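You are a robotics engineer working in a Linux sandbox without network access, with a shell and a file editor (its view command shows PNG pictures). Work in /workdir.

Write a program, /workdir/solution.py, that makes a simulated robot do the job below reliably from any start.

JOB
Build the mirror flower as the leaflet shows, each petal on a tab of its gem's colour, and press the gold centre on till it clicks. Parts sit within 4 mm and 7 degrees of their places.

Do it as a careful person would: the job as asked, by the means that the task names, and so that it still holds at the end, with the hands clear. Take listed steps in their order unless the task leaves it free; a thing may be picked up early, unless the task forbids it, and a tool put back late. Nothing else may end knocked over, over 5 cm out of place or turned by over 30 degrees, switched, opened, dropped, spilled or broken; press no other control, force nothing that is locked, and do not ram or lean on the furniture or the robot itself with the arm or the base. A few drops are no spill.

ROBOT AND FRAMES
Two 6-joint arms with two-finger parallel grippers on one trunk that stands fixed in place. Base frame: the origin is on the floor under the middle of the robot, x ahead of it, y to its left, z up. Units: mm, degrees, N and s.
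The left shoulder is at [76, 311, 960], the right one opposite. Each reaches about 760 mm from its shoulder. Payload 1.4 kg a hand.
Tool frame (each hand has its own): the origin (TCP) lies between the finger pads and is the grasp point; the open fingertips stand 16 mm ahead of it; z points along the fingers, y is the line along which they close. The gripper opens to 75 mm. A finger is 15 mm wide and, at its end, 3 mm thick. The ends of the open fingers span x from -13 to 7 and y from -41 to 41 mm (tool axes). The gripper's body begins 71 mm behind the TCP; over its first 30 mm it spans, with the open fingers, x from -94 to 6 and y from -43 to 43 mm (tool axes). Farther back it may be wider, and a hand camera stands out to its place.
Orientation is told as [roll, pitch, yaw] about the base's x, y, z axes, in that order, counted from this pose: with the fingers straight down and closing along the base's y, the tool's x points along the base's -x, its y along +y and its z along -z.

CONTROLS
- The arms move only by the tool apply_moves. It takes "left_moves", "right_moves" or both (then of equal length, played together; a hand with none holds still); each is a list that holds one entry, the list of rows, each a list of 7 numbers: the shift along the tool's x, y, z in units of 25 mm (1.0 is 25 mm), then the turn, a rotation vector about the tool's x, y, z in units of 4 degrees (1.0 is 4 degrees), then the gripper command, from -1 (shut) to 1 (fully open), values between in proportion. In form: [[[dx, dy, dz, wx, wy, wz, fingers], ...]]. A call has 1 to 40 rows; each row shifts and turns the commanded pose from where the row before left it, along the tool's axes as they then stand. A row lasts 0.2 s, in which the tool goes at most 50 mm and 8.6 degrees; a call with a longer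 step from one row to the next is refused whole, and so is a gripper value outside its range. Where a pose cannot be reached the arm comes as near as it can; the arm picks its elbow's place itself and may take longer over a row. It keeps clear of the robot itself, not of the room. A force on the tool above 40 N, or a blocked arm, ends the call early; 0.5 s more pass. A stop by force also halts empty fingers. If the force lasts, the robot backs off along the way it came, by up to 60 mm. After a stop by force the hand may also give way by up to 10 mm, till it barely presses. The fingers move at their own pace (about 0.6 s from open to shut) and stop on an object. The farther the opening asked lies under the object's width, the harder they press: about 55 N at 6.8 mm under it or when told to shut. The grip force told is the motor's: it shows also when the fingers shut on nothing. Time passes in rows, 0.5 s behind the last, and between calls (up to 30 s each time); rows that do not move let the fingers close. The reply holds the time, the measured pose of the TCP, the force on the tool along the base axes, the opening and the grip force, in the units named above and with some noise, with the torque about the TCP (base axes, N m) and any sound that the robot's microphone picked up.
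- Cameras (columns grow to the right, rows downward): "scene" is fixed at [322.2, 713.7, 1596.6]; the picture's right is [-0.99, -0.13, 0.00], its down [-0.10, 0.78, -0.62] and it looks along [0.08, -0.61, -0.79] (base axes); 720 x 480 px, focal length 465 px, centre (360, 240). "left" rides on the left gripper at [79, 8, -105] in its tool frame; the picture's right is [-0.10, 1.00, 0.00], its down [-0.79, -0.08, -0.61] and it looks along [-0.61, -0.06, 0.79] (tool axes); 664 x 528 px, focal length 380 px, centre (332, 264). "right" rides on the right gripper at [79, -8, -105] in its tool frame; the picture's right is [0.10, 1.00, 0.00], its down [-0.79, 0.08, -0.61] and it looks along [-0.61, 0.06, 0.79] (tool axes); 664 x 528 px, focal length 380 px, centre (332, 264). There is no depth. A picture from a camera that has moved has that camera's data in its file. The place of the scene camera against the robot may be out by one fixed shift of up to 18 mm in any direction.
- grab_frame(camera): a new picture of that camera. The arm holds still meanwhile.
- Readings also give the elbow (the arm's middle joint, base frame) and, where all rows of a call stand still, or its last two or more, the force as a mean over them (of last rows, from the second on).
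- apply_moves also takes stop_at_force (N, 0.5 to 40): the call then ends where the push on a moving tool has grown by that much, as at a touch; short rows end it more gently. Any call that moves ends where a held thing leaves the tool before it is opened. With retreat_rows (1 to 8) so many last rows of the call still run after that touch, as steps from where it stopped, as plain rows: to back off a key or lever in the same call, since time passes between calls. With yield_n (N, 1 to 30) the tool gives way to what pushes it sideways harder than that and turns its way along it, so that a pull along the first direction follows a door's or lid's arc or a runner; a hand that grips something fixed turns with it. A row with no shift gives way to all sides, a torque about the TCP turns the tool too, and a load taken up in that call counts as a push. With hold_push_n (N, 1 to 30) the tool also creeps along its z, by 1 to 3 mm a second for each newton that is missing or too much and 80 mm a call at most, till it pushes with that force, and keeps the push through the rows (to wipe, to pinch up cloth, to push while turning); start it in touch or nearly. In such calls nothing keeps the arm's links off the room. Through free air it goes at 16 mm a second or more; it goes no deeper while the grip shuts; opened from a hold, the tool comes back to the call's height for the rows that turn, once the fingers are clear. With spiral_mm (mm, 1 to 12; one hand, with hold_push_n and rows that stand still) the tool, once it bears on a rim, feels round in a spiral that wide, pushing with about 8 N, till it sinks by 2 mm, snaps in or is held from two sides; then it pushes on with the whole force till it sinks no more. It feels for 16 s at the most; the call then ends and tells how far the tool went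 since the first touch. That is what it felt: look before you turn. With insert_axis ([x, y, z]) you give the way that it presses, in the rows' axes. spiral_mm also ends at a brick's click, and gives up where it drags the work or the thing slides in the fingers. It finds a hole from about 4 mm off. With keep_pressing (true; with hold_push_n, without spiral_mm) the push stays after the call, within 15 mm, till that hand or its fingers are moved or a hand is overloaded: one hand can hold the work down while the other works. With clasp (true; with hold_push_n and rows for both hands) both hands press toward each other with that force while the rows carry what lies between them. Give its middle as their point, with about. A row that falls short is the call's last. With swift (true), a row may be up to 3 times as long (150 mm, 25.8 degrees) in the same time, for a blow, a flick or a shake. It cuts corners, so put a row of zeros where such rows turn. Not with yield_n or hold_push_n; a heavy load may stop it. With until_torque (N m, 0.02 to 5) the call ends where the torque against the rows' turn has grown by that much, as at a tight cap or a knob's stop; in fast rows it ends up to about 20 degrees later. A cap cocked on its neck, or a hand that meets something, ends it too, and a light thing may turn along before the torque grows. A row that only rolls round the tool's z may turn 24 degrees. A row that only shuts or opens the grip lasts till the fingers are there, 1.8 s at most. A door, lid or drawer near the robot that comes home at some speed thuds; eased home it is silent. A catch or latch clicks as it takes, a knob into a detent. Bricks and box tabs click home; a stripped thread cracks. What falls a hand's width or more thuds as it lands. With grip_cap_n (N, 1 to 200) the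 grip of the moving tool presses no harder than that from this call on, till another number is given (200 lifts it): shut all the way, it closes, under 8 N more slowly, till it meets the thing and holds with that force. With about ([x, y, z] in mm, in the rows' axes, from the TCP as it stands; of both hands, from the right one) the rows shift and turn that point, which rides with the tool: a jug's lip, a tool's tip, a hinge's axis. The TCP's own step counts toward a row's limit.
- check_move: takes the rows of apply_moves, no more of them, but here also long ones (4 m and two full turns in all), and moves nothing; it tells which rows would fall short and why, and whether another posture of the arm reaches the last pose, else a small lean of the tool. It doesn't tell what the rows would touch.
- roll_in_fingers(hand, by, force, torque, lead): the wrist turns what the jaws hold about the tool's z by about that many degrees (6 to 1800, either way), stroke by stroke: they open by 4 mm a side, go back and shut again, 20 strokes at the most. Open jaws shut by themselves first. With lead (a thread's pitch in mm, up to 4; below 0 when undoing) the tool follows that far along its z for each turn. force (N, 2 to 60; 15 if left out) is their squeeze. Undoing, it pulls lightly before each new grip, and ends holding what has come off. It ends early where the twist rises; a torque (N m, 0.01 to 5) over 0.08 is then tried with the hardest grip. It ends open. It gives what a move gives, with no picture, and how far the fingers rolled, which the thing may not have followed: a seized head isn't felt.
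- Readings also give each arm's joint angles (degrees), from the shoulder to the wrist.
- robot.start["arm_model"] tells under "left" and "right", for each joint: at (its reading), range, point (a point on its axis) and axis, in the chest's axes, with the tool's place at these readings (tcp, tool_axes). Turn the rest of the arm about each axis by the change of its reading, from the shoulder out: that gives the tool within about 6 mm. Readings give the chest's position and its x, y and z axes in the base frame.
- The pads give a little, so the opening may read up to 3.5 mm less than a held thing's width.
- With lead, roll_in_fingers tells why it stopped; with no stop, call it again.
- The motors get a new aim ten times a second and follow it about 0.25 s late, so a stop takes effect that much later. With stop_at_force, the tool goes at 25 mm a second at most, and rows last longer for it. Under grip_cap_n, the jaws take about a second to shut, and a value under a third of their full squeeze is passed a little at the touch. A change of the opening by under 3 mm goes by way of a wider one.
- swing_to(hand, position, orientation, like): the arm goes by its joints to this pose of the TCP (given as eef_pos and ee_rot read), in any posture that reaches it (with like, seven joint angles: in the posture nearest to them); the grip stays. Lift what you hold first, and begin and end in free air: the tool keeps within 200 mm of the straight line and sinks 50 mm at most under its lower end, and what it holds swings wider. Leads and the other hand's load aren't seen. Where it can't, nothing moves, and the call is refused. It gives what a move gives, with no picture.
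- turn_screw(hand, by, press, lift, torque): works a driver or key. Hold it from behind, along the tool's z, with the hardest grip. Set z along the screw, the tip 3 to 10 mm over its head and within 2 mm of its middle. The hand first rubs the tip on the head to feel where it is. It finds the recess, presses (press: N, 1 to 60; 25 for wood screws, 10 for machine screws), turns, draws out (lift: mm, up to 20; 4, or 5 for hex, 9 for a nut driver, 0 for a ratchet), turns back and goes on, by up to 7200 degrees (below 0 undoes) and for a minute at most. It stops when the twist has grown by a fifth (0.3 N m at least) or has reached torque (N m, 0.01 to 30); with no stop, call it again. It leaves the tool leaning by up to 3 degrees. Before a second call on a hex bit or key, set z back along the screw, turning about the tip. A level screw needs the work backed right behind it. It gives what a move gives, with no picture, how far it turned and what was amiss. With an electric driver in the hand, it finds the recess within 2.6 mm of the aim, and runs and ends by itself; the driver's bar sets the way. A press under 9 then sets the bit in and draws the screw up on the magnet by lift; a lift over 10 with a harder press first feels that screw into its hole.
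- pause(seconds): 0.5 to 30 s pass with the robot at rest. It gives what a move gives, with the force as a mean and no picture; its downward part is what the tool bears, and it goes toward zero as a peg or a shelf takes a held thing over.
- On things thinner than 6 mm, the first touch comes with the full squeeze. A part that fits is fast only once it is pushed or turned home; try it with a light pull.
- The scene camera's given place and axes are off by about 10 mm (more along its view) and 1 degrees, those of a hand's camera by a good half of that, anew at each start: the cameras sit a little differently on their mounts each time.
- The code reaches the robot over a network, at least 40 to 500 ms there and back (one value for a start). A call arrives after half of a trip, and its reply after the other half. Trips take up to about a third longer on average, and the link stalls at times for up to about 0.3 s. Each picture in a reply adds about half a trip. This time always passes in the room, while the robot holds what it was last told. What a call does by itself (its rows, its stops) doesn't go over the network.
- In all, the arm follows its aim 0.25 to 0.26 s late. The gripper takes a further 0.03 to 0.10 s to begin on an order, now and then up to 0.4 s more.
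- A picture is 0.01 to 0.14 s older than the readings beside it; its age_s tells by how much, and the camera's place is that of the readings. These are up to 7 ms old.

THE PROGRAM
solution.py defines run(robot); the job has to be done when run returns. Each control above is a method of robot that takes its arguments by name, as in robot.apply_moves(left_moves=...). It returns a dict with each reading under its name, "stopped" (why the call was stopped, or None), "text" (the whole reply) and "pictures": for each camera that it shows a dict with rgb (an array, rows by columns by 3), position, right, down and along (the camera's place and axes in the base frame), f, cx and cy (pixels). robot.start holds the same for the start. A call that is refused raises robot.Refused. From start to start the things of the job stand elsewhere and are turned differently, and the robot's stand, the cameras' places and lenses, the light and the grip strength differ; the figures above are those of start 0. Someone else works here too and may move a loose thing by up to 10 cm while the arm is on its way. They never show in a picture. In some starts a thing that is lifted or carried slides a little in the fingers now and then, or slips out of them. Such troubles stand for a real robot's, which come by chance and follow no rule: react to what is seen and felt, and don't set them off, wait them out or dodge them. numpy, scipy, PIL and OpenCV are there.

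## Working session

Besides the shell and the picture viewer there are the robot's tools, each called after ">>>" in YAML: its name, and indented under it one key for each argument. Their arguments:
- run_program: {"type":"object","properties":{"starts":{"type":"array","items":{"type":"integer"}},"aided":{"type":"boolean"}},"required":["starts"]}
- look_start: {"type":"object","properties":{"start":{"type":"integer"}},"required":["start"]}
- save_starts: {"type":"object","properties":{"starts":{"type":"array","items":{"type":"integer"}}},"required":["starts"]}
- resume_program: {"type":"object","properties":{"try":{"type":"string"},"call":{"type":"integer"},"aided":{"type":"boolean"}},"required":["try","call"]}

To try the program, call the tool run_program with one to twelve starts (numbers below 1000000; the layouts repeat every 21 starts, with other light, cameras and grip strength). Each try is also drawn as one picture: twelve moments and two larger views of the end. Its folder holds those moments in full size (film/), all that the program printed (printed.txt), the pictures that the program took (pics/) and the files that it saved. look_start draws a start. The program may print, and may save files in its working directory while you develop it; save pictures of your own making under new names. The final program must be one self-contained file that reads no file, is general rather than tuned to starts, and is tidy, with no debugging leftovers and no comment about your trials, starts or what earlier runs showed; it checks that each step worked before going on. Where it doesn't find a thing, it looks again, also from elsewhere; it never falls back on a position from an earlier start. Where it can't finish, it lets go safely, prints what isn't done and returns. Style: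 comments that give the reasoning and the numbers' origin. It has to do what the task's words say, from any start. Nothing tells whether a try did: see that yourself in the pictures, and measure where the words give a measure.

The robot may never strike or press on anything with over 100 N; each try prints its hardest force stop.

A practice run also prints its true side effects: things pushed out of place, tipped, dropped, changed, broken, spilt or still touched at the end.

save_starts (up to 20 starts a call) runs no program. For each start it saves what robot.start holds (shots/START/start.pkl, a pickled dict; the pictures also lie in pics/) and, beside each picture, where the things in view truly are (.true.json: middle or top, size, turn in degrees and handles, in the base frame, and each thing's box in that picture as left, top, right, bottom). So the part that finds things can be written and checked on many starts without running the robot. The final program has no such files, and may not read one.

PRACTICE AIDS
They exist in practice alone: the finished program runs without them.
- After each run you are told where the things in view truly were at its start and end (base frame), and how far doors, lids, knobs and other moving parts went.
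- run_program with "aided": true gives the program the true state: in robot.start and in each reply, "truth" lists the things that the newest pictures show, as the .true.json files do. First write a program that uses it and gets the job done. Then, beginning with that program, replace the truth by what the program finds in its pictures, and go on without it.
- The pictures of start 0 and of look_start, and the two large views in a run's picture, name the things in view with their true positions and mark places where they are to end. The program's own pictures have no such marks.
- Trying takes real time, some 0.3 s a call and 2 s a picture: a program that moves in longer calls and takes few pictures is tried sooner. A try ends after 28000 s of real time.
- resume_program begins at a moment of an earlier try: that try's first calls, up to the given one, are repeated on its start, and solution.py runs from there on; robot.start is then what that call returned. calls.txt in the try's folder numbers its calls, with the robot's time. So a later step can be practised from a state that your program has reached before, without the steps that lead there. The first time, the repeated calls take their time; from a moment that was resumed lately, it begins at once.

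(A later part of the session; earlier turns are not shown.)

>>> run_program:
  starts: [105,106,107,108,109,110,111,112,113,114,115,116]

```text
start 105: the program ran to its end; ended at 706 s after 298 calls; force stops 0; side effects: none; picture: runs/022_start105/film.png
truly, at the start (base frame, mm): large flower petal middle [502.0, 441.0, 755.0], turned -79.0 degrees; large flower petal middle [380.0, 283.0, 758.0], turned -90.0 degrees; large flower petal middle [369.0, 194.0, 758.0], turned 90.0 degrees; large flower petal middle [341.0, 447.0, 754.0], turned 93.0 degrees; large flower petal middle [562.0, 205.0, 758.0], turned -16.0 degrees; small flower petal middle [329.0, -187.0, 758.0], turned 98.0 degrees; small flower petal middle [436.0, -193.0, 758.0], turned -31.0 degrees; small flower petal middle [408.0, -383.0, 758.0], turned -45.0 degrees; small flower petal middle [306.0, -313.0, 758.0], turned -23.0 degrees; small flower petal middle [617.0, -384.0, 758.0], turned 42.0 degrees; gold flower centre middle [565.0, -245.0, 755.0], turned -50.0 degrees; marble disc middle [467.0, 0.0, 765.0], turned -90.0 degrees; green project board middle [455.0, 0.0, 748.0], turned -90.0 degrees
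truly, at the end (base frame, mm): large flower petal middle [484.0, -63.0, 772.0], turned -161.0 degrees; large flower petal middle [411.0, -41.0, 775.0], turned 127.0 degrees; large flower petal middle [409.0, 36.0, 775.0], turned 55.0 degrees; large flower petal middle [482.0, 61.0, 772.0], turned -17.0 degrees; large flower petal middle [529.0, 0.0, 771.0], turned -89.0 degrees; small flower petal middle [408.0, -2.0, 783.0], turned 90.0 degrees; small flower petal middle [509.0, -33.0, 779.0], turned -125.0 degrees; small flower petal middle [508.0, 31.0, 779.0], turned -54.0 degrees; small flower petal middle [447.0, -54.0, 781.0], turned 162.0 degrees; small flower petal middle [446.0, 51.0, 781.0], turned 19.0 degrees; gold flower centre middle [464.0, -1.0, 785.0], turned -20.0 degrees
Trouble: the tabs don't show clearly
The flower is built.
calls 299 real 1027 cpu 44

start 106: the program ran to its end; ended at 739 s after 323 calls; force stops 0; side effects: none; picture: runs/022_start106/film.png
truly, at the start (base frame, mm): large flower petal middle [353.0, 467.0, 759.0], turned 1.0 degrees; large flower petal middle [380.0, 333.0, 758.0], turned -90.0 degrees; large flower petal middle [369.0, 244.0, 758.0], turned 90.0 degrees; large flower petal middle [510.0, 465.0, 758.0], turned 123.0 degrees; large flower petal middle [515.0, 348.0, 758.0], turned 88.0 degrees; small flower petal middle [365.0, -141.0, 758.0], turned -86.0 degrees; small flower petal middle [413.0, -276.0, 758.0], turned -1.0 degrees; small flower petal middle [323.0, -357.0, 758.0], turned 9.0 degrees; small flower petal middle [524.0, -225.0, 758.0], turned -8.0 degrees; small flower petal middle [634.0, -263.0, 756.0], turned -147.0 degrees; gold flower centre middle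 [318.0, -236.0, 755.0], turned 80.0 degrees; marble disc middle [467.0, 50.0, 765.0], turned -90.0 degrees; green project board middle [455.0, 50.0, 748.0], turned -90.0 degrees
truly, at the end (base frame, mm): large flower petal middle [487.0, 111.0, 768.0], turned -18.0 degrees; large flower petal middle [533.0, 47.0, 768.0], turned -91.0 degrees; large flower petal middle [413.0, 10.0, 768.0], turned 126.0 degrees; large flower petal middle [487.0, -14.0, 768.0], turned -162.0 degrees; large flower petal middle [414.0, 87.0, 768.0], turned 54.0 degrees; small flower petal middle [512.0, 80.0, 775.0], turned -55.0 degrees; small flower petal middle [450.0, 101.0, 775.0], turned 17.0 degrees; small flower petal middle [411.0, 48.0, 775.0], turned 90.0 degrees; small flower petal middle [450.0, -4.0, 775.0], turned 162.0 degrees; small flower petal middle [511.0, 15.0, 775.0], turned -127.0 degrees; gold flower centre middle [467.0, 48.0, 780.0], turned -157.0 degrees
Trouble: the right arm fell short: no reach
The flower is built.
calls 324 real 1101 cpu 57

start 107: the program ran to its end; ended at 718 s after 315 calls; force stops 0; side effects: none; picture: runs/022_start107/film.png
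truly, at the start (base frame, mm): large flower petal middle [393.0, 391.0, 756.0], turned 5.0 degrees; large flower petal middle [380.0, 262.0, 758.0], turned -67.0 degrees; large flower petal middle [369.0, 144.0, 758.0], turned 90.0 degrees; large flower petal middle [621.0, 303.0, 758.0], turned 12.0 degrees; large flower petal middle [554.0, 165.0, 758.0], turned 94.0 degrees; small flower petal middle [509.0, -260.0, 758.0], turned -122.0 degrees; small flower petal middle [636.0, -432.0, 755.0], turned 51.0 degrees; small flower petal middle [340.0, -443.0, 758.0], turned -142.0 degrees; small flower petal middle [457.0, -387.0, 758.0], turned -27.0 degrees; small flower petal middle [643.0, -321.0, 755.0], turned 95.0 degrees; gold flower centre middle [514.0, -490.0, 752.0], turned 65.0 degrees
truly, at the end (base frame, mm): large flower petal middle [486.0, 12.0, 768.0], turned -20.0 degrees; large flower petal middle [411.0, -88.0, 768.0], turned 126.0 degrees; large flower petal middle [485.0, -112.0, 768.0], turned -162.0 degrees; large flower petal middle [531.0, -50.0, 768.0], turned -90.0 degrees; large flower petal middle [412.0, -12.0, 768.0], turned 55.0 degrees; small flower petal middle [409.0, -50.0, 775.0], turned 91.0 degrees; small flower petal middle [447.0, 3.0, 775.0], turned 19.0 degrees; small flower petal middle [448.0, -102.0, 775.0], turned 162.0 degrees; small flower petal middle [510.0, -17.0, 775.0], turned -54.0 degrees; small flower petal middle [510.0, -82.0, 775.0], turned -124.0 degrees; gold flower centre middle [465.0, -50.0, 780.0], turned -57.0 degrees
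The flower is built.
calls 316 real 1019 cpu 51

start 108: the program ran to its end; ended at 678 s after 278 calls; force stops 0; side effects: none; picture: runs/022_start108/film.png
truly, at the start (base frame, mm): large flower petal middle [388.0, 497.0, 755.0], turned -153.0 degrees; large flower petal middle [380.0, 333.0, 758.0], turned -90.0 degrees; large flower petal middle [369.0, 244.0, 758.0], turned 90.0 degrees; large flower petal middle [566.0, 464.0, 758.0], turned -114.0 degrees; large flower petal middle [549.0, 277.0, 758.0], turned -100.0 degrees; small flower petal middle [313.0, -204.0, 758.0], turned -10.0 degrees; small flower petal middle [432.0, -224.0, 758.0], turned -105.0 degrees; small flower petal middle [581.0, -385.0, 756.0], turned -31.0 degrees; small flower petal middle [523.0, -259.0, 758.0], turned -4.0 degrees; small flower petal middle [621.0, -252.0, 758.0], turned -94.0 degrees; gold flower centre middle [462.0, -358.0, 755.0], turned -78.0 degrees
truly, at the end (base frame, mm): large flower petal middle [412.0, 12.0, 768.0], turned 125.0 degrees; large flower petal middle [486.0, 113.0, 768.0], turned -19.0 degrees; large flower petal middle [412.0, 89.0, 768.0], turned 53.0 degrees; large flower petal middle [485.0, -13.0, 768.0], turned -163.0 degrees; large flower petal middle [531.0, 50.0, 768.0], turned -90.0 degrees; small flower petal middle [410.0, 50.0, 775.0], turned 88.0 degrees; small flower petal middle [510.0, 17.0, 775.0], turned -126.0 degrees; small flower petal middle [448.0, 103.0, 775.0], turned 18.0 degrees; small flower petal middle [510.0, 83.0, 775.0], turned -54.0 degrees; gold flower centre middle [465.0, 50.0, 780.0], turned 13.0 degrees
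The flower is built.
calls 279 real 993 cpu 52

start 109: the program ran to its end; ended at 598 s after 285 calls; force stops 0; side effects: none; picture: runs/022_start109/film.png
truly, at the start (base frame, mm): large flower petal middle [385.0, 292.0, 758.0], turned -3.0 degrees; large flower petal middle [431.0, 183.0, 758.0], turned -90.0 degrees; large flower petal middle [419.0, 94.0, 758.0], turned 90.0 degrees; large flower petal middle [598.0, 296.0, 758.0], turned 135.0 degrees; large flower petal middle [553.0, 112.0, 758.0], turned 25.0 degrees; small flower petal middle [415.0, -291.0, 758.0], turned -86.0 degrees; small flower petal middle [368.0, -386.0, 758.0], turned -128.0 degrees; small flower petal middle [504.0, -478.0, 758.0], turned 95.0 degrees; small flower petal middle [535.0, -291.0, 758.0], turned 117.0 degrees; small flower petal middle [565.0, -383.0, 758.0], turned -90.0 degrees; gold flower centre middle [627.0, -527.0, 753.0], turned 75.0 degrees
truly, at the end (base frame, mm): large flower petal middle [462.0, -62.0, 768.0], turned 54.0 degrees; large flower petal middle [580.0, -100.0, 768.0], turned -89.0 degrees; large flower petal middle [535.0, -162.0, 768.0], turned -163.0 degrees; large flower petal middle [461.0, -139.0, 768.0], turned 126.0 degrees; large flower petal middle [535.0, -38.0, 768.0], turned -19.0 degrees; small flower petal middle [459.0, -100.0, 775.0], turned 89.0 degrees; small flower petal middle [497.0, -47.0, 775.0], turned 18.0 degrees; small flower petal middle [559.0, -132.0, 775.0], turned -127.0 degrees; small flower petal middle [497.0, -153.0, 775.0], turned 162.0 degrees; small flower petal middle [559.0, -67.0, 775.0], turned -54.0 degrees; gold flower centre middle [515.0, -100.0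, 780.0], turned 75.0 degrees
The flower is built.
calls 286 real 905 cpu 48

start 110: the program ran to its end; ended at 669 s after 310 calls; force stops 0; side effects: none; picture: runs/022_start110/film.png
truly, at the start (base frame, mm): large flower petal middle [454.0, 454.0, 758.0], turned -14.0 degrees; large flower petal middle [431.0, 333.0, 758.0], turned -90.0 degrees; large flower petal middle [419.0, 244.0, 758.0], turned 90.0 degrees; large flower petal middle [637.0, 470.0, 758.0], turned -144.0 degrees; large flower petal middle [586.0, 272.0, 758.0], turned -96.0 degrees; small flower petal middle [443.0, -222.0, 758.0], turned -82.0 degrees; small flower petal middle [681.0, -287.0, 756.0], turned -79.0 degrees; small flower petal middle [469.0, -308.0, 758.0], turned 94.0 degrees; small flower petal middle [628.0, -145.0, 758.0], turned 75.0 degrees; small flower petal middle [565.0, -233.0, 758.0], turned -90.0 degrees; gold flower centre middle [416.0, -388.0, 752.0], turned 63.0 degrees; marble disc middle [517.0, 50.0, 765.0], turned -90.0 degrees; green project board middle [505.0, 50.0, 748.0], turned -90.0 degrees
truly, at the end (base frame, mm): large flower petal middle [462.0, 89.0, 768.0], turned 54.0 degrees; large flower petal middle [535.0, 113.0, 768.0], turned -18.0 degrees; large flower petal middle [462.0, 12.0, 768.0], turned 126.0 degrees; large flower petal middle [536.0, -12.0, 768.0], turned -162.0 degrees; large flower petal middle [581.0, 51.0, 768.0], turned -90.0 degrees; small flower petal middle [460.0, 51.0, 775.0], turned 90.0 degrees; small flower petal middle [498.0, 104.0, 775.0], turned 20.0 degrees; small flower petal middle [498.0, -2.0, 775.0], turned 162.0 degrees; small flower petal middle [560.0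, 83.0, 775.0], turned -54.0 degrees; small flower petal middle [560.0, 19.0, 775.0], turned -124.0 degrees
The flower is built.
calls 311 real 974 cpu 54

start 111: the program ran to its end; ended at 723 s after 285 calls; force stops 0; side effects: none; picture: runs/022_start111/film.png
truly, at the start (base frame, mm): large flower petal middle [446.0, 554.0, 750.0], turned 27.0 degrees; large flower petal middle [380.0, 354.0, 758.0], turned 66.0 degrees; large flower petal middle [419.0, 244.0, 758.0], turned 90.0 degrees; large flower petal middle [615.0, 427.0, 758.0], turned 25.0 degrees; large flower petal middle [614.0, 271.0, 758.0], turned -163.0 degrees; small flower petal middle [415.0, -141.0, 758.0], turned -86.0 degrees; small flower petal middle [440.0, -226.0, 758.0], turned 85.0 degrees; small flower petal middle [421.0, -350.0, 758.0], turned -38.0 degrees; small flower petal middle [658.0, -258.0, 758.0], turned 165.0 degrees; small flower petal middle [554.0, -155.0, 758.0], turned -159.0 degrees; gold flower centre middle [531.0, -337.0, 755.0], turned 67.0 degrees
truly, at the end (base frame, mm): large flower petal middle [537.0, 112.0, 768.0], turned -17.0 degrees; large flower petal middle [464.0, 88.0, 768.0], turned 55.0 degrees; large flower petal middle [464.0, 11.0, 768.0], turned 127.0 degrees; large flower petal middle [583.0, 50.0, 768.0], turned -90.0 degrees; large flower petal middle [538.0, -12.0, 768.0], turned -162.0 degrees; small flower petal middle [562.0, 83.0, 775.0], turned -53.0 degrees; small flower petal middle [462.0, 49.0, 775.0], turned 91.0 degrees; small flower petal middle [499.0, 103.0, 775.0], turned 19.0 degrees; small flower petal middle [563.0, 18.0, 775.0], turned -125.0 degrees; small flower petal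 middle [501.0, -3.0, 775.0], turned 162.0 degrees; gold flower centre middle [517.0, 50.0, 780.0], turned 157.0 degrees
The flower is built.
calls 286 real 1056 cpu 61

start 112: the program ran to its end; ended at 627 s after 297 calls; force stops 0; side effects: none; picture: runs/022_start112/film.png
truly, at the start (base frame, mm): large flower petal middle [457.0, 349.0, 755.0], turned -168.0 degrees; large flower petal middle [431.0, 183.0, 758.0], turned -90.0 degrees; large flower petal middle [419.0, 94.0, 758.0], turned 90.0 degrees; large flower petal middle [576.0, 258.0, 758.0], turned 106.0 degrees; large flower petal middle [604.0, 112.0, 758.0], turned -169.0 degrees; small flower petal middle [457.0, -367.0, 758.0], turned -11.0 degrees; small flower petal middle [368.0, -383.0, 758.0], turned 160.0 degrees; small flower petal middle [675.0, -409.0, 757.0], turned 174.0 degrees; small flower petal middle [588.0, -295.0, 758.0], turned -54.0 degrees; small flower petal middle [439.0, -494.0, 758.0], turned -46.0 degrees; gold flower centre middle [544.0, -458.0, 755.0], turned 44.0 degrees; marble disc middle [517.0, -100.0, 765.0], turned -90.0 degrees; green project board middle [505.0, -100.0, 748.0], turned -90.0 degrees
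truly, at the end (base frame, mm): large flower petal middle [462.0, -62.0, 768.0], turned 54.0 degrees; large flower petal middle [580.0, -100.0, 768.0], turned -88.0 degrees; large flower petal middle [536.0, -38.0, 768.0], turned -20.0 degrees; large flower petal middle [535.0, -163.0, 768.0], turned -163.0 degrees; large flower petal middle [461.0, -138.0, 768.0], turned 125.0 degrees; small flower petal middle [498.0, -48.0, 775.0], turned 18.0 degrees; small flower petal middle [497.0, -153.0, 775.0], turned 161.0 degrees; small flower petal middle [560.0, -133.0, 775.0], turned -126.0 degrees; small flower petal middle [560.0, -68.0, 775.0], turned -55.0 degrees; small flower petal middle [459.0, -100.0, 775.0], turned 90.0 degrees; gold flower centre middle [515.0, -100.0, 780.0], turned 128.0 degrees
The flower is built.
calls 298 real 940 cpu 48

start 113: the program ran to its end; ended at 585 s after 269 calls; force stops 0; side effects: none; picture: runs/022_start113/film.png
truly, at the start (base frame, mm): large flower petal middle [386.0, 433.0, 756.0], turned -149.0 degrees; large flower petal middle [381.0, 283.0, 758.0], turned -90.0 degrees; large flower petal middle [369.0, 194.0, 758.0], turned 90.0 degrees; large flower petal middle [546.0, 422.0, 758.0], turned -172.0 degrees; large flower petal middle [510.0, 212.0, 758.0], turned 162.0 degrees; small flower petal middle [429.0, -197.0, 758.0], turned 81.0 degrees; small flower petal middle [390.0, -276.0, 758.0], turned 85.0 degrees; small flower petal middle [337.0, -362.0, 758.0], turned -104.0 degrees; small flower petal middle [581.0, -208.0, 758.0], turned -100.0 degrees; small flower petal middle [515.0, -283.0, 758.0], turned -90.0 degrees; gold flower centre middle [560.0, -406.0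, 755.0], turned 139.0 degrees; marble disc middle [467.0, 0.0, 765.0], turned -90.0 degrees; green project board middle [455.0, 0.0, 748.0], turned -90.0 degrees
truly, at the end (base frame, mm): large flower petal middle [487.0, 61.0, 768.0], turned -18.0 degrees; large flower petal middle [532.0, -2.0, 768.0], turned -90.0 degrees; large flower petal middle [414.0, 38.0, 768.0], turned 53.0 degrees; large flower petal middle [485.0, -64.0, 768.0], turned -163.0 degrees; large flower petal middle [413.0, -39.0, 768.0], turned 125.0 degrees; small flower petal middle [411.0, -1.0, 775.0], turned 89.0 degrees; small flower petal middle [449.0, 51.0, 775.0], turned 17.0 degrees; small flower petal middle [448.0, -54.0, 775.0], turned 161.0 degrees; small flower petal middle [511.0, 30.0, 775.0], turned -55.0 degrees; small flower petal middle [511.0, -34.0, 775.0], turned -125.0 degrees; gold flower centre middle [466.0, -2.0, 780.0], turned -159.0 degrees
The flower is built.
calls 270 real 910 cpu 49

start 114: the program ran to its end; ended at 666 s after 309 calls; force stops 0; side effects: none; picture: runs/022_start114/film.png
truly, at the start (base frame, mm): large flower petal middle [449.0, 486.0, 756.0], turned -82.0 degrees; large flower petal middle [381.0, 333.0, 758.0], turned -90.0 degrees; large flower petal middle [369.0, 244.0, 758.0], turned 90.0 degrees; large flower petal middle [607.0, 410.0, 758.0], turned -153.0 degrees; large flower petal middle [536.0, 272.0, 758.0], turned -96.0 degrees; small flower petal middle [365.0, -141.0, 758.0], turned -86.0 degrees; small flower petal middle [390.0, -226.0, 758.0], turned 85.0 degrees; small flower petal middle [399.0, -356.0, 758.0], turned 99.0 degrees; small flower petal middle [564.0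, -144.0, 758.0], turned -2.0 degrees; small flower petal middle [619.0, -305.0, 758.0], turned 155.0 degrees; gold flower centre middle [453.0, -136.0, 755.0], turned 90.0 degrees; marble disc middle [467.0, 50.0, 765.0], turned -90.0 degrees; green project board middle [455.0, 50.0, 748.0], turned -90.0 degrees
truly, at the end (base frame, mm): large flower petal middle [414.0, 89.0, 768.0], turned 55.0 degrees; large flower petal middle [487.0, 114.0, 768.0], turned -18.0 degrees; large flower petal middle [415.0, 13.0, 768.0], turned 125.0 degrees; large flower petal middle [488.0, -11.0, 768.0], turned -161.0 degrees; large flower petal middle [533.0, 52.0, 768.0], turned -88.0 degrees; small flower petal middle [512.0, 84.0, 775.0], turned -53.0 degrees; small flower petal middle [412.0, 51.0, 775.0], turned 89.0 degrees; small flower petal middle [451.0, -2.0, 775.0], turned 163.0 degrees; small flower petal middle [451.0, 104.0, 775.0], turned 18.0 degrees; small flower petal middle [513.0, 19.0, 775.0], turned -125.0 degrees; gold flower centre middle [468.0, 51.0, 780.0], turned 91.0 degrees
The flower is built.
calls 310 real 1008 cpu 54

start 115: the program ran to its end; ended at 647 s after 308 calls; force stops 0; side effects: none; picture: runs/022_start115/film.png
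truly, at the start (base frame, mm): large flower petal middle [380.0, 301.0, 758.0], turned -70.0 degrees; large flower petal middle [431.0, 183.0, 758.0], turned -90.0 degrees; large flower petal middle [419.0, 94.0, 758.0], turned 90.0 degrees; large flower petal middle [578.0, 326.0, 757.0], turned -65.0 degrees; large flower petal middle [619.0, 172.0, 758.0], turned 139.0 degrees; small flower petal middle [392.0, -331.0, 758.0], turned -175.0 degrees; small flower petal middle [430.0, -434.0, 758.0], turned -89.0 degrees; small flower petal middle [518.0, -522.0, 758.0], turned -133.0 degrees; small flower petal middle [683.0, -486.0, 756.0], turned 45.0 degrees; small flower petal middle [621.0, -384.0, 758.0], turned 69.0 degrees; gold flower centre middle [564.0, -291.0, 755.0], turned 39.0 degrees
truly, at the end (base frame, mm): large flower petal middle [462.0, -61.0, 768.0], turned 54.0 degrees; large flower petal middle [581.0, -99.0, 768.0], turned -89.0 degrees; large flower petal middle [535.0, -162.0, 768.0], turned -165.0 degrees; large flower petal middle [536.0, -37.0, 768.0], turned -18.0 degrees; large flower petal middle [462.0, -138.0, 768.0], turned 125.0 degrees; small flower petal middle [560.0, -132.0, 775.0], turned -125.0 degrees; small flower petal middle [460.0, -100.0, 775.0], turned 90.0 degrees; small flower petal middle [560.0, -67.0, 775.0], turned -53.0 degrees; small flower petal middle [498.0, -152.0, 775.0], turned 161.0 degrees; small flower petal middle [498.0, -47.0, 775.0], turned 18.0 degrees; gold flower centre middle [515.0, -100.0, 780.0], turned 69.0 degrees
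The flower is built.
calls 309 real 973 cpu 57

start 116: the program ran to its end; ended at 672 s after 315 calls; force stops 1, the hardest at 40 N; side effects: none; picture: runs/022_start116/film.png
truly, at the start (base frame, mm): large flower petal middle [382.0, 559.0, 750.0], turned -134.0 degrees; large flower petal middle [382.0, 375.0, 758.0], turned -130.0 degrees; large flower petal middle [369.0, 244.0, 758.0], turned 90.0 degrees; large flower petal middle [566.0, 474.0, 757.0], turned 102.0 degrees; large flower petal middle [536.0, 272.0, 758.0], turned -96.0 degrees; small flower petal middle [425.0, -139.0, 758.0], turned -62.0 degrees; small flower petal middle [428.0, -291.0, 758.0], turned 170.0 degrees; small flower petal middle [326.0, -331.0, 758.0], turned 48.0 degrees; small flower petal middle [584.0, -130.0, 758.0], turned -78.0 degrees; small flower petal middle [617.0, -344.0, 758.0], turned 76.0 degrees; gold flower centre middle [318.0, -166.0, 755.0], turned -89.0 degrees
truly, at the end (base frame, mm): large flower petal middle [486.0, 112.0, 768.0], turned -19.0 degrees; large flower petal middle [485.0, -12.0, 768.0], turned -162.0 degrees; large flower petal middle [411.0, 12.0, 768.0], turned 126.0 degrees; large flower petal middle [412.0, 89.0, 768.0], turned 54.0 degrees; large flower petal middle [531.0, 50.0, 768.0], turned -90.0 degrees; small flower petal middle [448.0, 103.0, 775.0], turned 19.0 degrees; small flower petal middle [447.0, -2.0, 775.0], turned 162.0 degrees; small flower petal middle [410.0, 50.0, 775.0], turned 90.0 degrees; small flower petal middle [510.0, 18.0, 775.0], turned -125.0 degrees; small flower petal middle [509.0, 83.0, 775.0], turned -53.0 degrees; gold flower centre middle [465.0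, 50.0, 780.0], turned -85.0 degrees
Trouble: the left arm fell short: stopped in row 23 (left hand): the force on the tool passed its limit at 40 N (the readings are from after the stop); the commanded pose is now the measured one
The flower is built.
calls 316 real 988 cpu 43
```

```bash
cd /workdir; ls; ls -d */ | head -50; wc -l final.py src/dev2.py
```

```text
__pycache__
a.txt
an3.pkl
an3.py
an4.py
arm0.py
b.txt
bench.pkl
blobs.pkl
build.sh
dbg.py
disc_fit.pkl
final.py
final_before_polish.py
fing3.pkl
fing4.pkl
fingcams.pkl
fingcams2.pkl
gridfit.pkl
leads.npy
mont.py
nudges.pkl
old
pics
replay.py
runs
shots
show.py
solution.py
src
src_v1
src_v2
src_v3
start0
t1.py
t10.py
t11.py
t12.py
t13.py
t14.py
t15.py
t16.py
t17.py
t18.py
t19.py
t2.py
t20.py
t21.py
t22.py
t23.py
t24.py
t25.py
t26.py
t27.py
t28.py
t29.py
t3.py
t30.py
t4.py
t5.py
t6.py
t7.py
t8.py
t9.py
t_plan.py
v
v.png
varA.py
varB.py
vis1.py
__pycache__/
old/
pics/
runs/
shots/
src/
src_v1/
src_v2/
src_v3/
start0/
v/
 1501 final.py
   61 src/dev2.py
 1562 total
```

```bash
cd /workdir; sed -n 1,520p final.py
```

```text
"""Build the mirror flower in the leaflet's order: five large petals on the red tabs, five small
ones on the blue tabs, then the gold centre, pressed on till it snaps.

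A slot has under half a millimetre of play on its tab, and the soft arms lie millimetres and
degrees off their readings. So everything is measured with the hand cameras:

1. Each camera is placed on its hand by its view of the fingers. A few views of the disc then
   give the disc's pose and the errors of that arm.
2. The loose parts are found by their coloured knobs, and each is found again from just above
   before it is gripped, since someone may have moved it.
3. The held part and the tabs are measured in one picture, and the arm is nudged till the hole
   stands over its post. Then the part is lowered and let go.
4. A seat counts as filled only once a picture shows its part there.
"""
import itertools
from collections import namedtuple

import cv2
import numpy as np
from scipy.optimize import least_squares, linear_sum_assignment
from scipy.spatial.transform import Rotation


# ---------------------------------------------------------------------------------------------
# Poses are 4 x 4 matrices in mm; a twist is a turn vector in degrees and then a shift.
# ---------------------------------------------------------------------------------------------


def pose(turn=np.eye(3), at=(0, 0, 0)):
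    T = np.eye(4)
    T[:3, :3], T[:3, 3] = turn, at
    return T


def shift(x=0, y=0, z=0):
    return pose(at=(x, y, z))


def inv(T):
    return pose(T[:3, :3].T, -T[:3, :3].T @ T[:3, 3])


def put(T, points):
    """Carry points by one pose, or one point by an array of poses."""
    return np.asarray(points, float) @ np.swapaxes(T[..., :3, :3], -1, -2) + T[..., :3, 3]


def about(axis, degrees):
    c, s = np.cos(np.radians(degrees)), np.sin(np.radians(degrees))
    i, j = (axis + 1) % 3, (axis + 2) % 3
    T = np.eye(4)
    T[i, i], T[i, j], T[j, i], T[j, j] = c, -s, s, c
    return T


def rx(degrees):
    return about(0, degrees)


def ry(degrees):
    return about(1, degrees)


def rz(degrees):
    return about(2, degrees)


def twist(v):
    return pose(Rotation.from_rotvec(v[:3], degrees=True).as_matrix(), v[3:6])


def untwist(T):
    return np.r_[Rotation.from_matrix(T[:3, :3]).as_rotvec(degrees=True), T[:3, 3]]


def wrap(degrees):
    return (degrees + 180) % 360 - 180


def bearing(v):
    """A vector's direction about the vertical."""
    return np.degrees(np.arctan2(v[1], v[0]))


def slope(T):
    """Angle between a part's z and the vertical."""
    return np.degrees(np.arccos(np.clip(T[2, 2], -1, 1)))


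def gap(A, B):
    """Level distance between the origins of two poses."""
    return np.hypot(*(A[:2, 3] - B[:2, 3]))


def jacobian(f, x, step=1e-3):
    y = f(x)
    return np.array([(f(x + step * e) - y) / step for e in np.eye(len(x))]).T


# ---------------------------------------------------------------------------------------------
# The arm's six joints. Lengths and ranges are those of robot.start["arm_model"]; `side` is +1
# for the left arm and -1 for the right.
# ---------------------------------------------------------------------------------------------

DOWN = np.diag([-1., 1, -1, 1])   # the tool's pose from which its orientation is told
UPPER_ARM, FOREARM, FOREARM_OFFSET, WRIST = 264, 245, 60, 74
TCP_IN_WRIST = np.array([44, 0, 166.3])
# The ranges less some 5 degrees for the lead over friction. The elbow is straight at 14; below 28
# its friction alone can read as a force that stops the arm.
LOWEST = np.array([-140, -80, 28, -84, 8, -113])
HIGHEST = np.array([140, 110, 165, 84, 172, 113])


def shoulder(side):
    return np.array([60., 300 * side, 960])


def hand(heading, lean):
    """The fingers point down, leaning out by `lean` toward `heading`; the camera is behind them."""
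    return rz(heading) @ ry(-lean) @ DOWN


def heading_of(T):
    return bearing(T[:3, 1]) - 90


def forward(side, q):
    """The tool's pose for these joint angles."""
    return (shift(*shoulder(side)) @ rz(-side * q[0]) @ shift(x=20) @ ry(q[1])
            @ shift(z=UPPER_ARM) @ ry(q[2]) @ shift(-FOREARM_OFFSET, 0, FOREARM) @ ry(q[3])
            @ shift(z=WRIST) @ rx(-side * (q[4] - 90)) @ rz(-side * q[5]) @ shift(*TCP_IN_WRIST))


def backward(side, T):
    """Joint angles with the elbow up, for one pose or an array of them. A pose out of reach
    gives angles at their limits."""
    x, y, z, at = (np.moveaxis(T[..., :3, n], -1, 0) for n in range(4))
    wrist = ((at - TCP_IN_WRIST[0] * x - TCP_IN_WRIST[2] * z).T - shoulder(side)).T
    swing = np.arctan2(wrist[1], wrist[0])
    c, s = np.cos(swing), np.sin(swing)
    pitch = np.arctan2(z[0] * c + z[1] * s, z[2]) % (2 * np.pi)
    r = np.hypot(wrist[0], wrist[1]) - WRIST * np.sin(pitch) - 20
    h = wrist[2] - WRIST * np.cos(pitch)
    fore, kink = np.hypot(FOREARM, FOREARM_OFFSET), np.arctan2(FOREARM_OFFSET, FOREARM)
    cosine = (r * r + h * h - UPPER_ARM ** 2 - fore ** 2) / (2 * UPPER_ARM * fore)
    bend = np.maximum(np.arccos(np.clip(cosine, -1, 1)), np.radians(LOWEST[2]) - kink)
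    upper = np.arctan2(r, h) - np.arctan2(fore * np.sin(bend), UPPER_ARM + fore * np.cos(bend))
    ahead = np.array([c * np.cos(pitch), s * np.cos(pitch), -np.sin(pitch)])
    angles = [-side * swing, upper, bend + kink, pitch - upper - bend - kink,
              np.pi / 2 + side * np.arcsin(np.clip(z[1] * c - z[0] * s, -1, 1)),
              side * np.arctan2((y * ahead).sum(0), (x * ahead).sum(0))]
    return np.degrees(np.stack(angles, -1)).clip(LOWEST, HIGHEST)


def room(links):
    """Degrees left to the nearest joint limit; 0 for a pose out of reach."""
    return np.minimum(links - LOWEST, HIGHEST - links).min(-1)


# ---------------------------------------------------------------------------------------------
# The kit and the fingers, as measured from camera pictures. A shape is a convex "solid", a flat
# "face" or a "hole" in a face; its colour tells it from its surroundings.
# ---------------------------------------------------------------------------------------------

Shape = namedtuple("Shape", "kind colour points")

# The three kinds of part go by their colour, and are listed in the leaflet's order.
NAME = {"red": "large petal", "blue": "small petal", "gold": "gold centre"}
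KIND_OF = ["red", "blue"] * 5 + ["gold"]   # seat k is the tab at 36 k degrees; the last is the peg
PLATE = 6                                  # a petal's thickness
SLOT = 45                                  # radius of the tabs, and so x of a petal's slot
# Heights above the disc: the top of the tab or peg, and the underside of the seated part.
POST = {"red": 11, "blue": 18, "gold": 24.1}
SEAT = {"red": 0, "blue": 7, "gold": 15}
# In a part's own frame: its hole, and the knob by which it is held (a petal's gem).
HOLE = {"red": (SLOT, 0, 0), "blue": (SLOT, 0, 0), "gold": (0, 0, 0)}
KNOB = {"red": (86, 0, 14), "blue": (72, 0, 14), "gold": (0, 0, 7)}
KNOB_WIDTH = {"red": 20, "blue": 20, "gold": 54}
MAT, TABLE = -10, -18                      # their tops against the disc's
MAT_REACH = np.array([[-177, -420], [153, 420]])   # the mat's corners, from the disc's middle
DISC_RADIUS = 130
CLEATS = 18                                # how far these stand out around the disc
HALF_OUTLINE = {
    "red": [(14, 0), (19.8, 5.4), (27.4, 12.4), (35.2, 18.5), (43.4, 23.5), (51.6, 27.6),
            (60, 31.1), (68.1, 33.8), (76.3, 35.7), (82.2, 36.6), (87.2, 36.9), (92.2, 36.5),
            (97, 35.3), (101.2, 32.9), (104.2, 29.1), (106.4, 25.1), (106.9, 20.6), (106.8, 16.7),
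            (110.3, 14.3), (113.5, 11.4), (115.7, 7.7), (116.8, 4), (117.2, 0)],
    "blue": [(14, 0), (19.9, 4.4), (27.6, 10.2), (35.6, 15.1), (43.7, 18.9), (51.9, 21.8),
             (58.1, 23.4), (64.1, 24.5), (69.1, 24.9), (73.5, 24.6), (78.1, 23.7), (82.2, 22.1),
             (86.4, 19.8), (90, 16.6), (92.9, 12.8), (94.9, 8.6), (96, 4.2), (96.4, 0)]}


def rings(profile, corners=24, x=0):
    """Points of a turned body with the given (radius, height) steps."""
    a = np.arange(corners) * 2 * np.pi / corners
    return np.vstack([np.c_[x + r * np.cos(a), r * np.sin(a), np.full(corners, z)]
                      for r, z in profile])


def oblong(length, width, z):
    """A rectangle about the middle of a slot or tab."""
    return np.array([[SLOT + a * length / 2, b * width / 2, z]
                     for a, b in ((-1, -1), (1, -1), (1, 1), (-1, 1))])


def outline(colour, z):
    """A petal's rim at a height over its underside."""
    half = np.array(HALF_OUTLINE[colour])
    whole = np.vstack([half, half[-2:0:-1] * [1, -1]])
    return np.c_[whole, np.full(len(whole), z)]


def tab(k, foot=0):
    """The tab of seat k, from a height up. Its hipped roof steers a slot that is 2 mm off."""
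    top = POST[KIND_OF[k]]
    body = np.vstack([oblong(18, 5, foot), oblong(18, 5, top - 3.55), oblong(14.6, 1.6, top)])
    return Shape("solid", KIND_OF[k], put(rz(36 * k), body))


def petal(colour):
    """x runs from the flower's middle through the slot to the gem; z = 0 is the underside."""
    gem = rings([(10.38, 6), (10.38, 16.4), (5.9, 20)], 12, KNOB[colour][0])
    return [Shape("solid", colour, gem), Shape("face", "grey", outline(colour, PLATE)),
            Shape("hole", "grey", oblong(18.75, 5.7, PLATE))]


def bulk(kind):
    """The solids of a part, which hide what is behind them."""
    if kind == "gold":
        return PART[kind][:1]
    plate = np.vstack([outline(kind, 0), outline(kind, PLATE)])
    return [PART[kind][0], Shape("solid", None, plate)]


def finger(side, opening):
    """One finger's outline as its hand's camera sees it, in the tool's frame."""
    edge = np.array([(6, 24.5, -60), (6.9, 23.2, -50.5), (6.9, 7.4, -13), (6.9, 2.5, 14.4),
                     (6, 0, 14.4), (-3.9, 0, 13.8), (-17, 0, 1.2), (-45, 0.7, -38.4),
                     (-60, 0.7, -60)])
    return Shape("face", "black", (edge + [0, opening / 2, 0]) * [1, side, 1])


DISC = [tab(k) for k in range(10)] + [
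    Shape("solid", "wood", rings([(8, 0), (8, 14.6)])),                    # the peg
    Shape("solid", "wood", rings([(3.8, 15), (3.8, 22.9), (2.6, 24.1)])),  # and its pin
    Shape("face", "white", rings([(DISC_RADIUS, 0)], 128))]
# The first shape of a part is its knob.
PART = {"red": petal("red"), "blue": petal("blue"),
        "gold": [Shape("solid", "gold", rings([(27, 0), (27, 11.5), (24.6, 14)], 48)),
                 Shape("hole", "gold", rings([(20, 14.7)], 48))]}          # its mirror
SEATS = [rz(36 * k) @ shift(z=SEAT[kind]) for k, kind in enumerate(KIND_OF)]
PALM = Shape("solid", "black", np.array(list(itertools.product((-60, 8), (-70, 70), (-75, -55)))))


# ---------------------------------------------------------------------------------------------
# Vision: known shapes are laid over a picture and drawn to the edges in it.
# ---------------------------------------------------------------------------------------------

LINEAR = ((np.arange(256) / 255) ** 2.2).astype(np.float32)   # undoes the cameras' gamma
MAT_COLOUR = np.array([.39, 1, .66])   # in linear light in which the marble is white
# The least step across an edge, as a share of the brightness there, that isn't grain or shading.
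LEAST_STEP = {"red": .08, "blue": .06, "gold": .3, "wood": .05, "grey": .25, "white": .15,
              "black": .3}

Fit = namedtuple("Fit", "pose cov hits seen")


def white_balance(rgb):
    """Gains that give the green mat its known colour, or None if it isn't in view."""
    image = cv2.blur(LINEAR[rgb], (3, 3))
    r, g, b = image.transpose(2, 0, 1)
    mat = (g * g > 2.6 * r * b) & (g > 1.15 * r) & (g > .8 * b) & (g > .03)
    if mat.sum() < 3000:
        return None
    return np.float32(MAT_COLOUR / np.median(image[mat] / g[mat][:, None], 0))


def sample(image, uv):
    """An image's values between its pixels."""
    flat = np.float32(uv).reshape(len(uv), -1, 2)
    values = cv2.remap(image, flat, None, cv2.INTER_LINEAR, borderMode=cv2.BORDER_REPLICATE)
    return values.reshape(uv.shape[:-1])


class Picture:
    """All poses given to a picture are in its camera's frame."""

    def __init__(self, shot, gains):
        self.rgb = shot["rgb"]
        self.focal = shot["f"]
        self.middle = np.array([shot["cx"], shot["cy"]]) - .5
        self.size = np.array(self.rgb.shape[1::-1])
        image = LINEAR[self.rgb]
        # Clipped highlights are white already: the gains would tint them.
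        clipped = np.clip((image.max(2, keepdims=True) - .8) * 5, 0, 1)
        image = image * (gains + (1 - gains) * clipped)
        r, g, b = image.transpose(2, 0, 1)
        low, self.light = np.minimum(np.minimum(r, g), b), np.maximum(np.maximum(r, g), b)
        # Each map is high on its colour and low on what that colour may lie against.
        self.maps = {"red": r - (g + b) / 2, "blue": b - (r + g) / 2, "gold": r - 4 * b,
                     "wood": r - b, "grey": 2 * low - self.light, "white": low,
                     "black": -self.light}
        # The petals are both grey and speckled; mat and table aren't grey, and marble is smooth.
        level = np.log(self.light + .02)
        speckle = cv2.blur(abs(level - cv2.blur(level, (5, 5))), (5, 5))
        grey = cv2.blur((self.maps["grey"] / (self.light + .02)).clip(-.1, .4), (3, 3))
        self.glitter = np.minimum(2 * grey + .2, speckle / .08)
        # Ratios of the channels hold in light and shade; the small offsets keep out dark grain.
        r, g, b = cv2.GaussianBlur(image, (0, 0), .7).transpose(2, 0, 1)
        self.patches = {"red": np.maximum(g, b) < .38 * r - .004, "blue": r + g < b - .008,
                        "gold": (b < .2 * r - .002) & (g > .38 * r)}
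        self.hidden = np.zeros(r.shape, bool)

    def project(self, P):
        return P[..., :2] / np.maximum(P[..., 2:], 1) * self.focal + self.middle

    def shows(self, P, border=4):
        """Which of these points are in view, and not behind the fingers or what they hold."""
        uv = self.project(P)
        inside = (P[..., 2] > 20) & (uv > border).all(-1) & (uv < self.size - 1 - border).all(-1)
        u, v = np.moveaxis(np.int32(np.where(inside[..., None], uv, 0).round()), -1, 0)
        return inside & ~self.hidden[v, u]

    def on_level(self, camera, uv, z):
        """Where the rays through these pixels meet the height z, for a camera at that pose."""
        rays = np.c_[(uv - self.middle) / self.focal, np.ones(len(uv))] @ camera[:3, :3].T
        return camera[:3, 3] + rays * (z - camera[2, 3]) / np.minimum(rays[:, 2:], -1e-3)

    def rim(self, T, shape):
        """The points of a shape that form its outline in the picture."""
        if shape.kind != "solid":
            return shape.points
        uv = np.float32(self.project(put(T, shape.points)))
        return shape.points[cv2.convexHull(uv, returnPoints=False)[:, 0]]

    def mask(self, T, shape, grow=2):
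        """The pixels that a shape covers, and a margin around them."""
        uv = np.int32(self.project(put(T, self.rim(T, shape))).clip(-2e4, 2e4).round())
        painted = np.zeros(self.hidden.shape, np.uint8)
        cv2.fillPoly(painted, [uv], 1)
        cv2.polylines(painted, [uv], True, 1, 2 * grow + 1)
        return painted > 0

    def hide(self, T, shapes):
        for shape in shapes:
            self.hidden |= self.mask(T, shape, 4)

    def blobs(self, colour):
        """Middles and widths of the patches of a colour."""
        stats = cv2.connectedComponentsWithStats(np.uint8(self.patches[colour] & ~self.hidden))[2]
        stats = stats[1:][stats[1:, 4] >= 12]
        return stats[:, :2] + (stats[:, 2:4] - 1) / 2, stats[:, 2:4].max(1)

    def tinted(self, T, shape):
        """The share of a shape's place that has its colour; 0 if it is mostly out of view."""
        if self.shows(put(T, shape.points)).mean() < .6:
            return 0
        return self.patches[shape.colour][self.mask(T, shape, 0) & ~self.hidden].mean()

    def marks(self, T, shape):
        """Points 3 pixels apart on a shape's rim, clear of corners, and the rim's normals."""
        X = self.rim(T, shape)
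        P = put(T, X)
        run = np.roll(self.project(P), -1, 0) - self.project(P)
        length = np.maximum(np.linalg.norm(run, axis=1), 1e-9)
        way = run / length[:, None]
        ahead = (P[:, 2] > 20) & (np.roll(P[:, 2], -1) > 20) & (length < 1500)
        ends = np.r_[0, np.cumsum(length * ahead)]
        along = np.arange(1.5, ends[-1], 3)
        a = np.searchsorted(ends, along) - 1
        b, along = (a + 1) % len(X), along - ends[a]
        corner = (way * np.roll(way, 1, 0)).sum(1) < .85
        points = X[a] + (X[b] - X[a]) * (along / length[a])[:, None]
        keep = ~(corner[a] & (along < 1.5)) & ~(corner[b] & (length[a] - along < 1.5))
        keep &= self.shows(put(T, points))
        out = np.sign(np.cross(P, np.roll(P, -1, 0)).sum(0) @ P.mean(0))
        out *= -1 if shape.kind == "hole" else 1
        return points[keep], way[a[keep]][:, ::-1] * [out, -out]

    def steps(self, colour, uv, normals, reach):
        """How far along each normal the colour ends, and how clearly."""
        d = np.arange(-reach - 3, reach + 3.01, .5)
        sideways = np.arange(-1, 2)[:, None] * (normals[:, ::-1] * [1, -1])[:, None, None]
        grid = uv[:, None, None] + d[:, None, None] * normals[:, None, None] + sideways
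        x = np.arange(-5, 6) * .5
        kernel = -x * np.exp(-x * x / 2)   # the slope of an edge that is blurred by one pixel
        windows = np.lib.stride_tricks.sliding_window_view
        step = windows(sample(self.maps[colour], grid).mean(2), 11, 1) @ kernel / kernel[:5].sum()
        contrast = step / (windows(sample(self.light, grid[:, :, 1]), 11, 1).mean(2) + .02)
        before, here, after, d = step[:, :-2], step[:, 1:-1], step[:, 2:], d[6:-6]
        clarity = np.minimum(contrast[:, 1:-1], 1) * (here >= before) * (here >= after)
        # The clearest peak wins, a near one sooner than a far one; a parabola places it finely.
        best = np.arange(len(uv)), np.argmax(clarity * np.exp(-.5 * (d / reach) ** 2), 1)
        bend = np.minimum(before - 2 * here + after, -1e-9)[best]
        return d[best[1]] + np.clip((before - after)[best] / bend / 4, -.5, .5), clarity[best]

    def edges(self, T, shapes, reach, covers):
        """Rim points with the edges found for them. A solid or a cover hides what is lower."""
        blinds = [(s, self.mask(T, s), s.points[:, 2].max() - .3)
                  for s in [*shapes, *covers] if s.kind == "solid"]
        found = []
        for n, shape in enumerate(shapes):
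            X, normals = self.marks(T, shape)
            uv = self.project(put(T, X))
            u, v = np.int32(uv.round()).T
            free = np.ones(len(X), bool)
            for other, mask, top in blinds:
                if other is not shape:
                    free &= ~mask[v, u] | (X[:, 2] > top)
            if free.any():
                X, normals, uv = X[free], normals[free], uv[free]
                d, clarity = self.steps(shape.colour, uv, normals, reach)
                found.append((X, normals, uv + normals * d[:, None],
                              clarity > LEAST_STEP[shape.colour], np.full(len(X), n)))
        return [np.concatenate(column) for column in zip(*found)]

    def fit(self, shapes, guess, sigma, reaches, pivot=(0, 0, 0), covers=()):
        """The pose near `guess` (spread `sigma`, about `pivot`) that lays the shapes on their
        edges, sought within each of `reaches` pixels in turn. Tells for each shape how many of
        its rim points were in view and how many of them lie on an edge."""
        C, T = shift(*pivot), guess
        # Blur moves the edges of faces and of solids by a fraction of a pixel each: fit that too.
        prior, bloom = np.diag(1 / np.r_[sigma, .25, .25] ** 2), np.zeros(2)
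        solid = np.array([s.kind == "solid" for s in shapes])
        for reach in reaches:
            found = self.edges(T, shapes, reach, covers)
            if not found:
                return Fit(guess, np.diag(np.square(sigma)), *np.zeros((2, len(shapes))))
            X, normals, uv, clear, which = found
            kinds = np.c_[solid[which], ~solid[which]] * 1.
            # Gauss-Newton steps, in which edges more than `scale` pixels off count ever less.
            for scale in np.maximum(reach / np.array([2, 2, 4, 4, 4]), .5):
                P = put(T, X)
                miss = ((uv - self.project(P)) * normals).sum(1) - kinds @ bloom
                pull = np.c_[normals, -(normals * P[:, :2]).sum(1) / P[:, 2]]
                pull = pull * self.focal / P[:, 2:] @ T[:3, :3]
                J = np.c_[np.radians(np.cross(X - pivot, pull)), pull, kinds]
                # Neighbouring points share their errors, so each counts as thrice as uncertain.
                weight = clear / (1 + (miss / scale) ** 2) ** 2 / (3 * scale) ** 2
                cov = np.linalg.inv(J.T @ (J * weight[:, None]) + prior)
                off = np.r_[untwist(inv(guess @ C) @ T @ C), bloom]
                step = cov @ (J.T @ (weight * miss) - prior @ off)
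                T, bloom = T @ C @ twist(step) @ inv(C), bloom + step[6:]
        hits = np.bincount(which, clear & (abs(miss) < 1), len(shapes))
        return Fit(T, cov[:6, :6], hits, np.bincount(which, minlength=len(shapes)))


def share(fit, which=slice(None)):
    """The share of the rim points in view that lie on an edge."""
    return np.sum(fit.hits[which]) / max(np.sum(fit.seen[which]), 10)


# ---------------------------------------------------------------------------------------------
# The arms. Their joints are soft springs with friction, so they are steered joint by joint.
# The figures are degrees from the shoulder to the wrist, measured from readings and pictures.
# ---------------------------------------------------------------------------------------------

FRICTION = np.array([.42, 1.75, .85, 1.15, 1.05, .72])   # a moving joint trails by this much
DROOP = np.array([0, .3, .1, 0, 0, 0])                   # reading less command without friction
PLAY = np.array([.45, .06, .02, .05, .13, .07])          # the link trails this share further
SCATTER = np.array([.1, .2, .3, .2, .1, .1])             # of where a joint comes to rest
MID_POSTURE = np.array([30, 45, 75, 40, 90, 0])
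# How far these may be out: each joint's zero, its gain (a radian), the shoulder's place, and the
# fingers' pose on the wrist.
ARM_ERRORS = np.r_[[1.5] * 5, 2.5, [.6] * 6, 3, 3, 1, [.3] * 3, [.8] * 3]
SHOULDER_DIP = np.eye(6)[1]
FULL_OPENING = 75


class Trouble(Exception):
    """A step didn't work out."""


class Arm:
    """`q` holds the joints' readings and `command` the angles last asked of them."""

    def __init__(self, robot, name, errors):
        self.robot, self.name, self.side = robot, name, 1 if name == "left" else -1
        self.errors = errors             # kept up to date by the calibration
        self.aperture = FULL_OPENING     # the opening asked for
        self.gains = np.ones(3, np.float32)
        self.sticking = {way: 1.25 * FRICTION for way in (1, -1)}   # see nudge
        self.snapped = False             # whether a catch was heard to take
        self.read(robot.start)
        self.command = self.q.copy()
        shot = robot.start["pictures"][name]
        axes = Rotation.from_matrix(np.c_[shot["right"], shot["down"], shot["along"]])
        self.mount = inv(forward(self.side, self.q)) @ pose(axes.as_matrix(), shot["position"])

    def call(self, control, **arguments):
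        """Every move goes through here, so that none falls short unnoticed."""
        try:
            self.read(control(**arguments))
        except self.robot.Refused as refusal:
            raise Trouble(f"the {self.name} arm refused a move: {refusal}")
        if self.reply["stopped"] or "out of reach" in self.reply["text"]:
            raise Trouble(f"the {self.name} arm fell short: {self.reply['stopped'] or 'no reach'}")

    def read(self, reply):
        """The pose is told more finely than the joint angles, so these are worked out from it."""
        roll, pitch, yaw = reply[self.name + "_ee_rot"]
        T = shift(*reply[self.name + "_eef_pos"]) @ rz(yaw) @ ry(pitch) @ rx(roll) @ DOWN
        self.q = np.delete(reply[self.name + "_joint angles"], 2)
        finer = backward(self.side, T)
        if abs(finer - self.q).max() < .5:
            self.q = finer
        self.opening = reply[self.name + "_width"]
        self.snapped |= any(line.startswith("heard") and ("snap" in line or "click" in line)
                            for line in reply.get("text", "").splitlines())
        self.reply = reply

    @staticmethod
    def misreading(q, errors):
        return errors[:6] + errors[6:12] * np.radians(q - MID_POSTURE)

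    def links(self, errors=None):
        """The angles at which the links truly stand."""
        errors = self.errors if errors is None else errors
        lag = np.clip(self.q - self.command, -1.3 * FRICTION, 1.3 * FRICTION)
        return self.q + self.misreading(self.q, errors) + PLAY * lag
```

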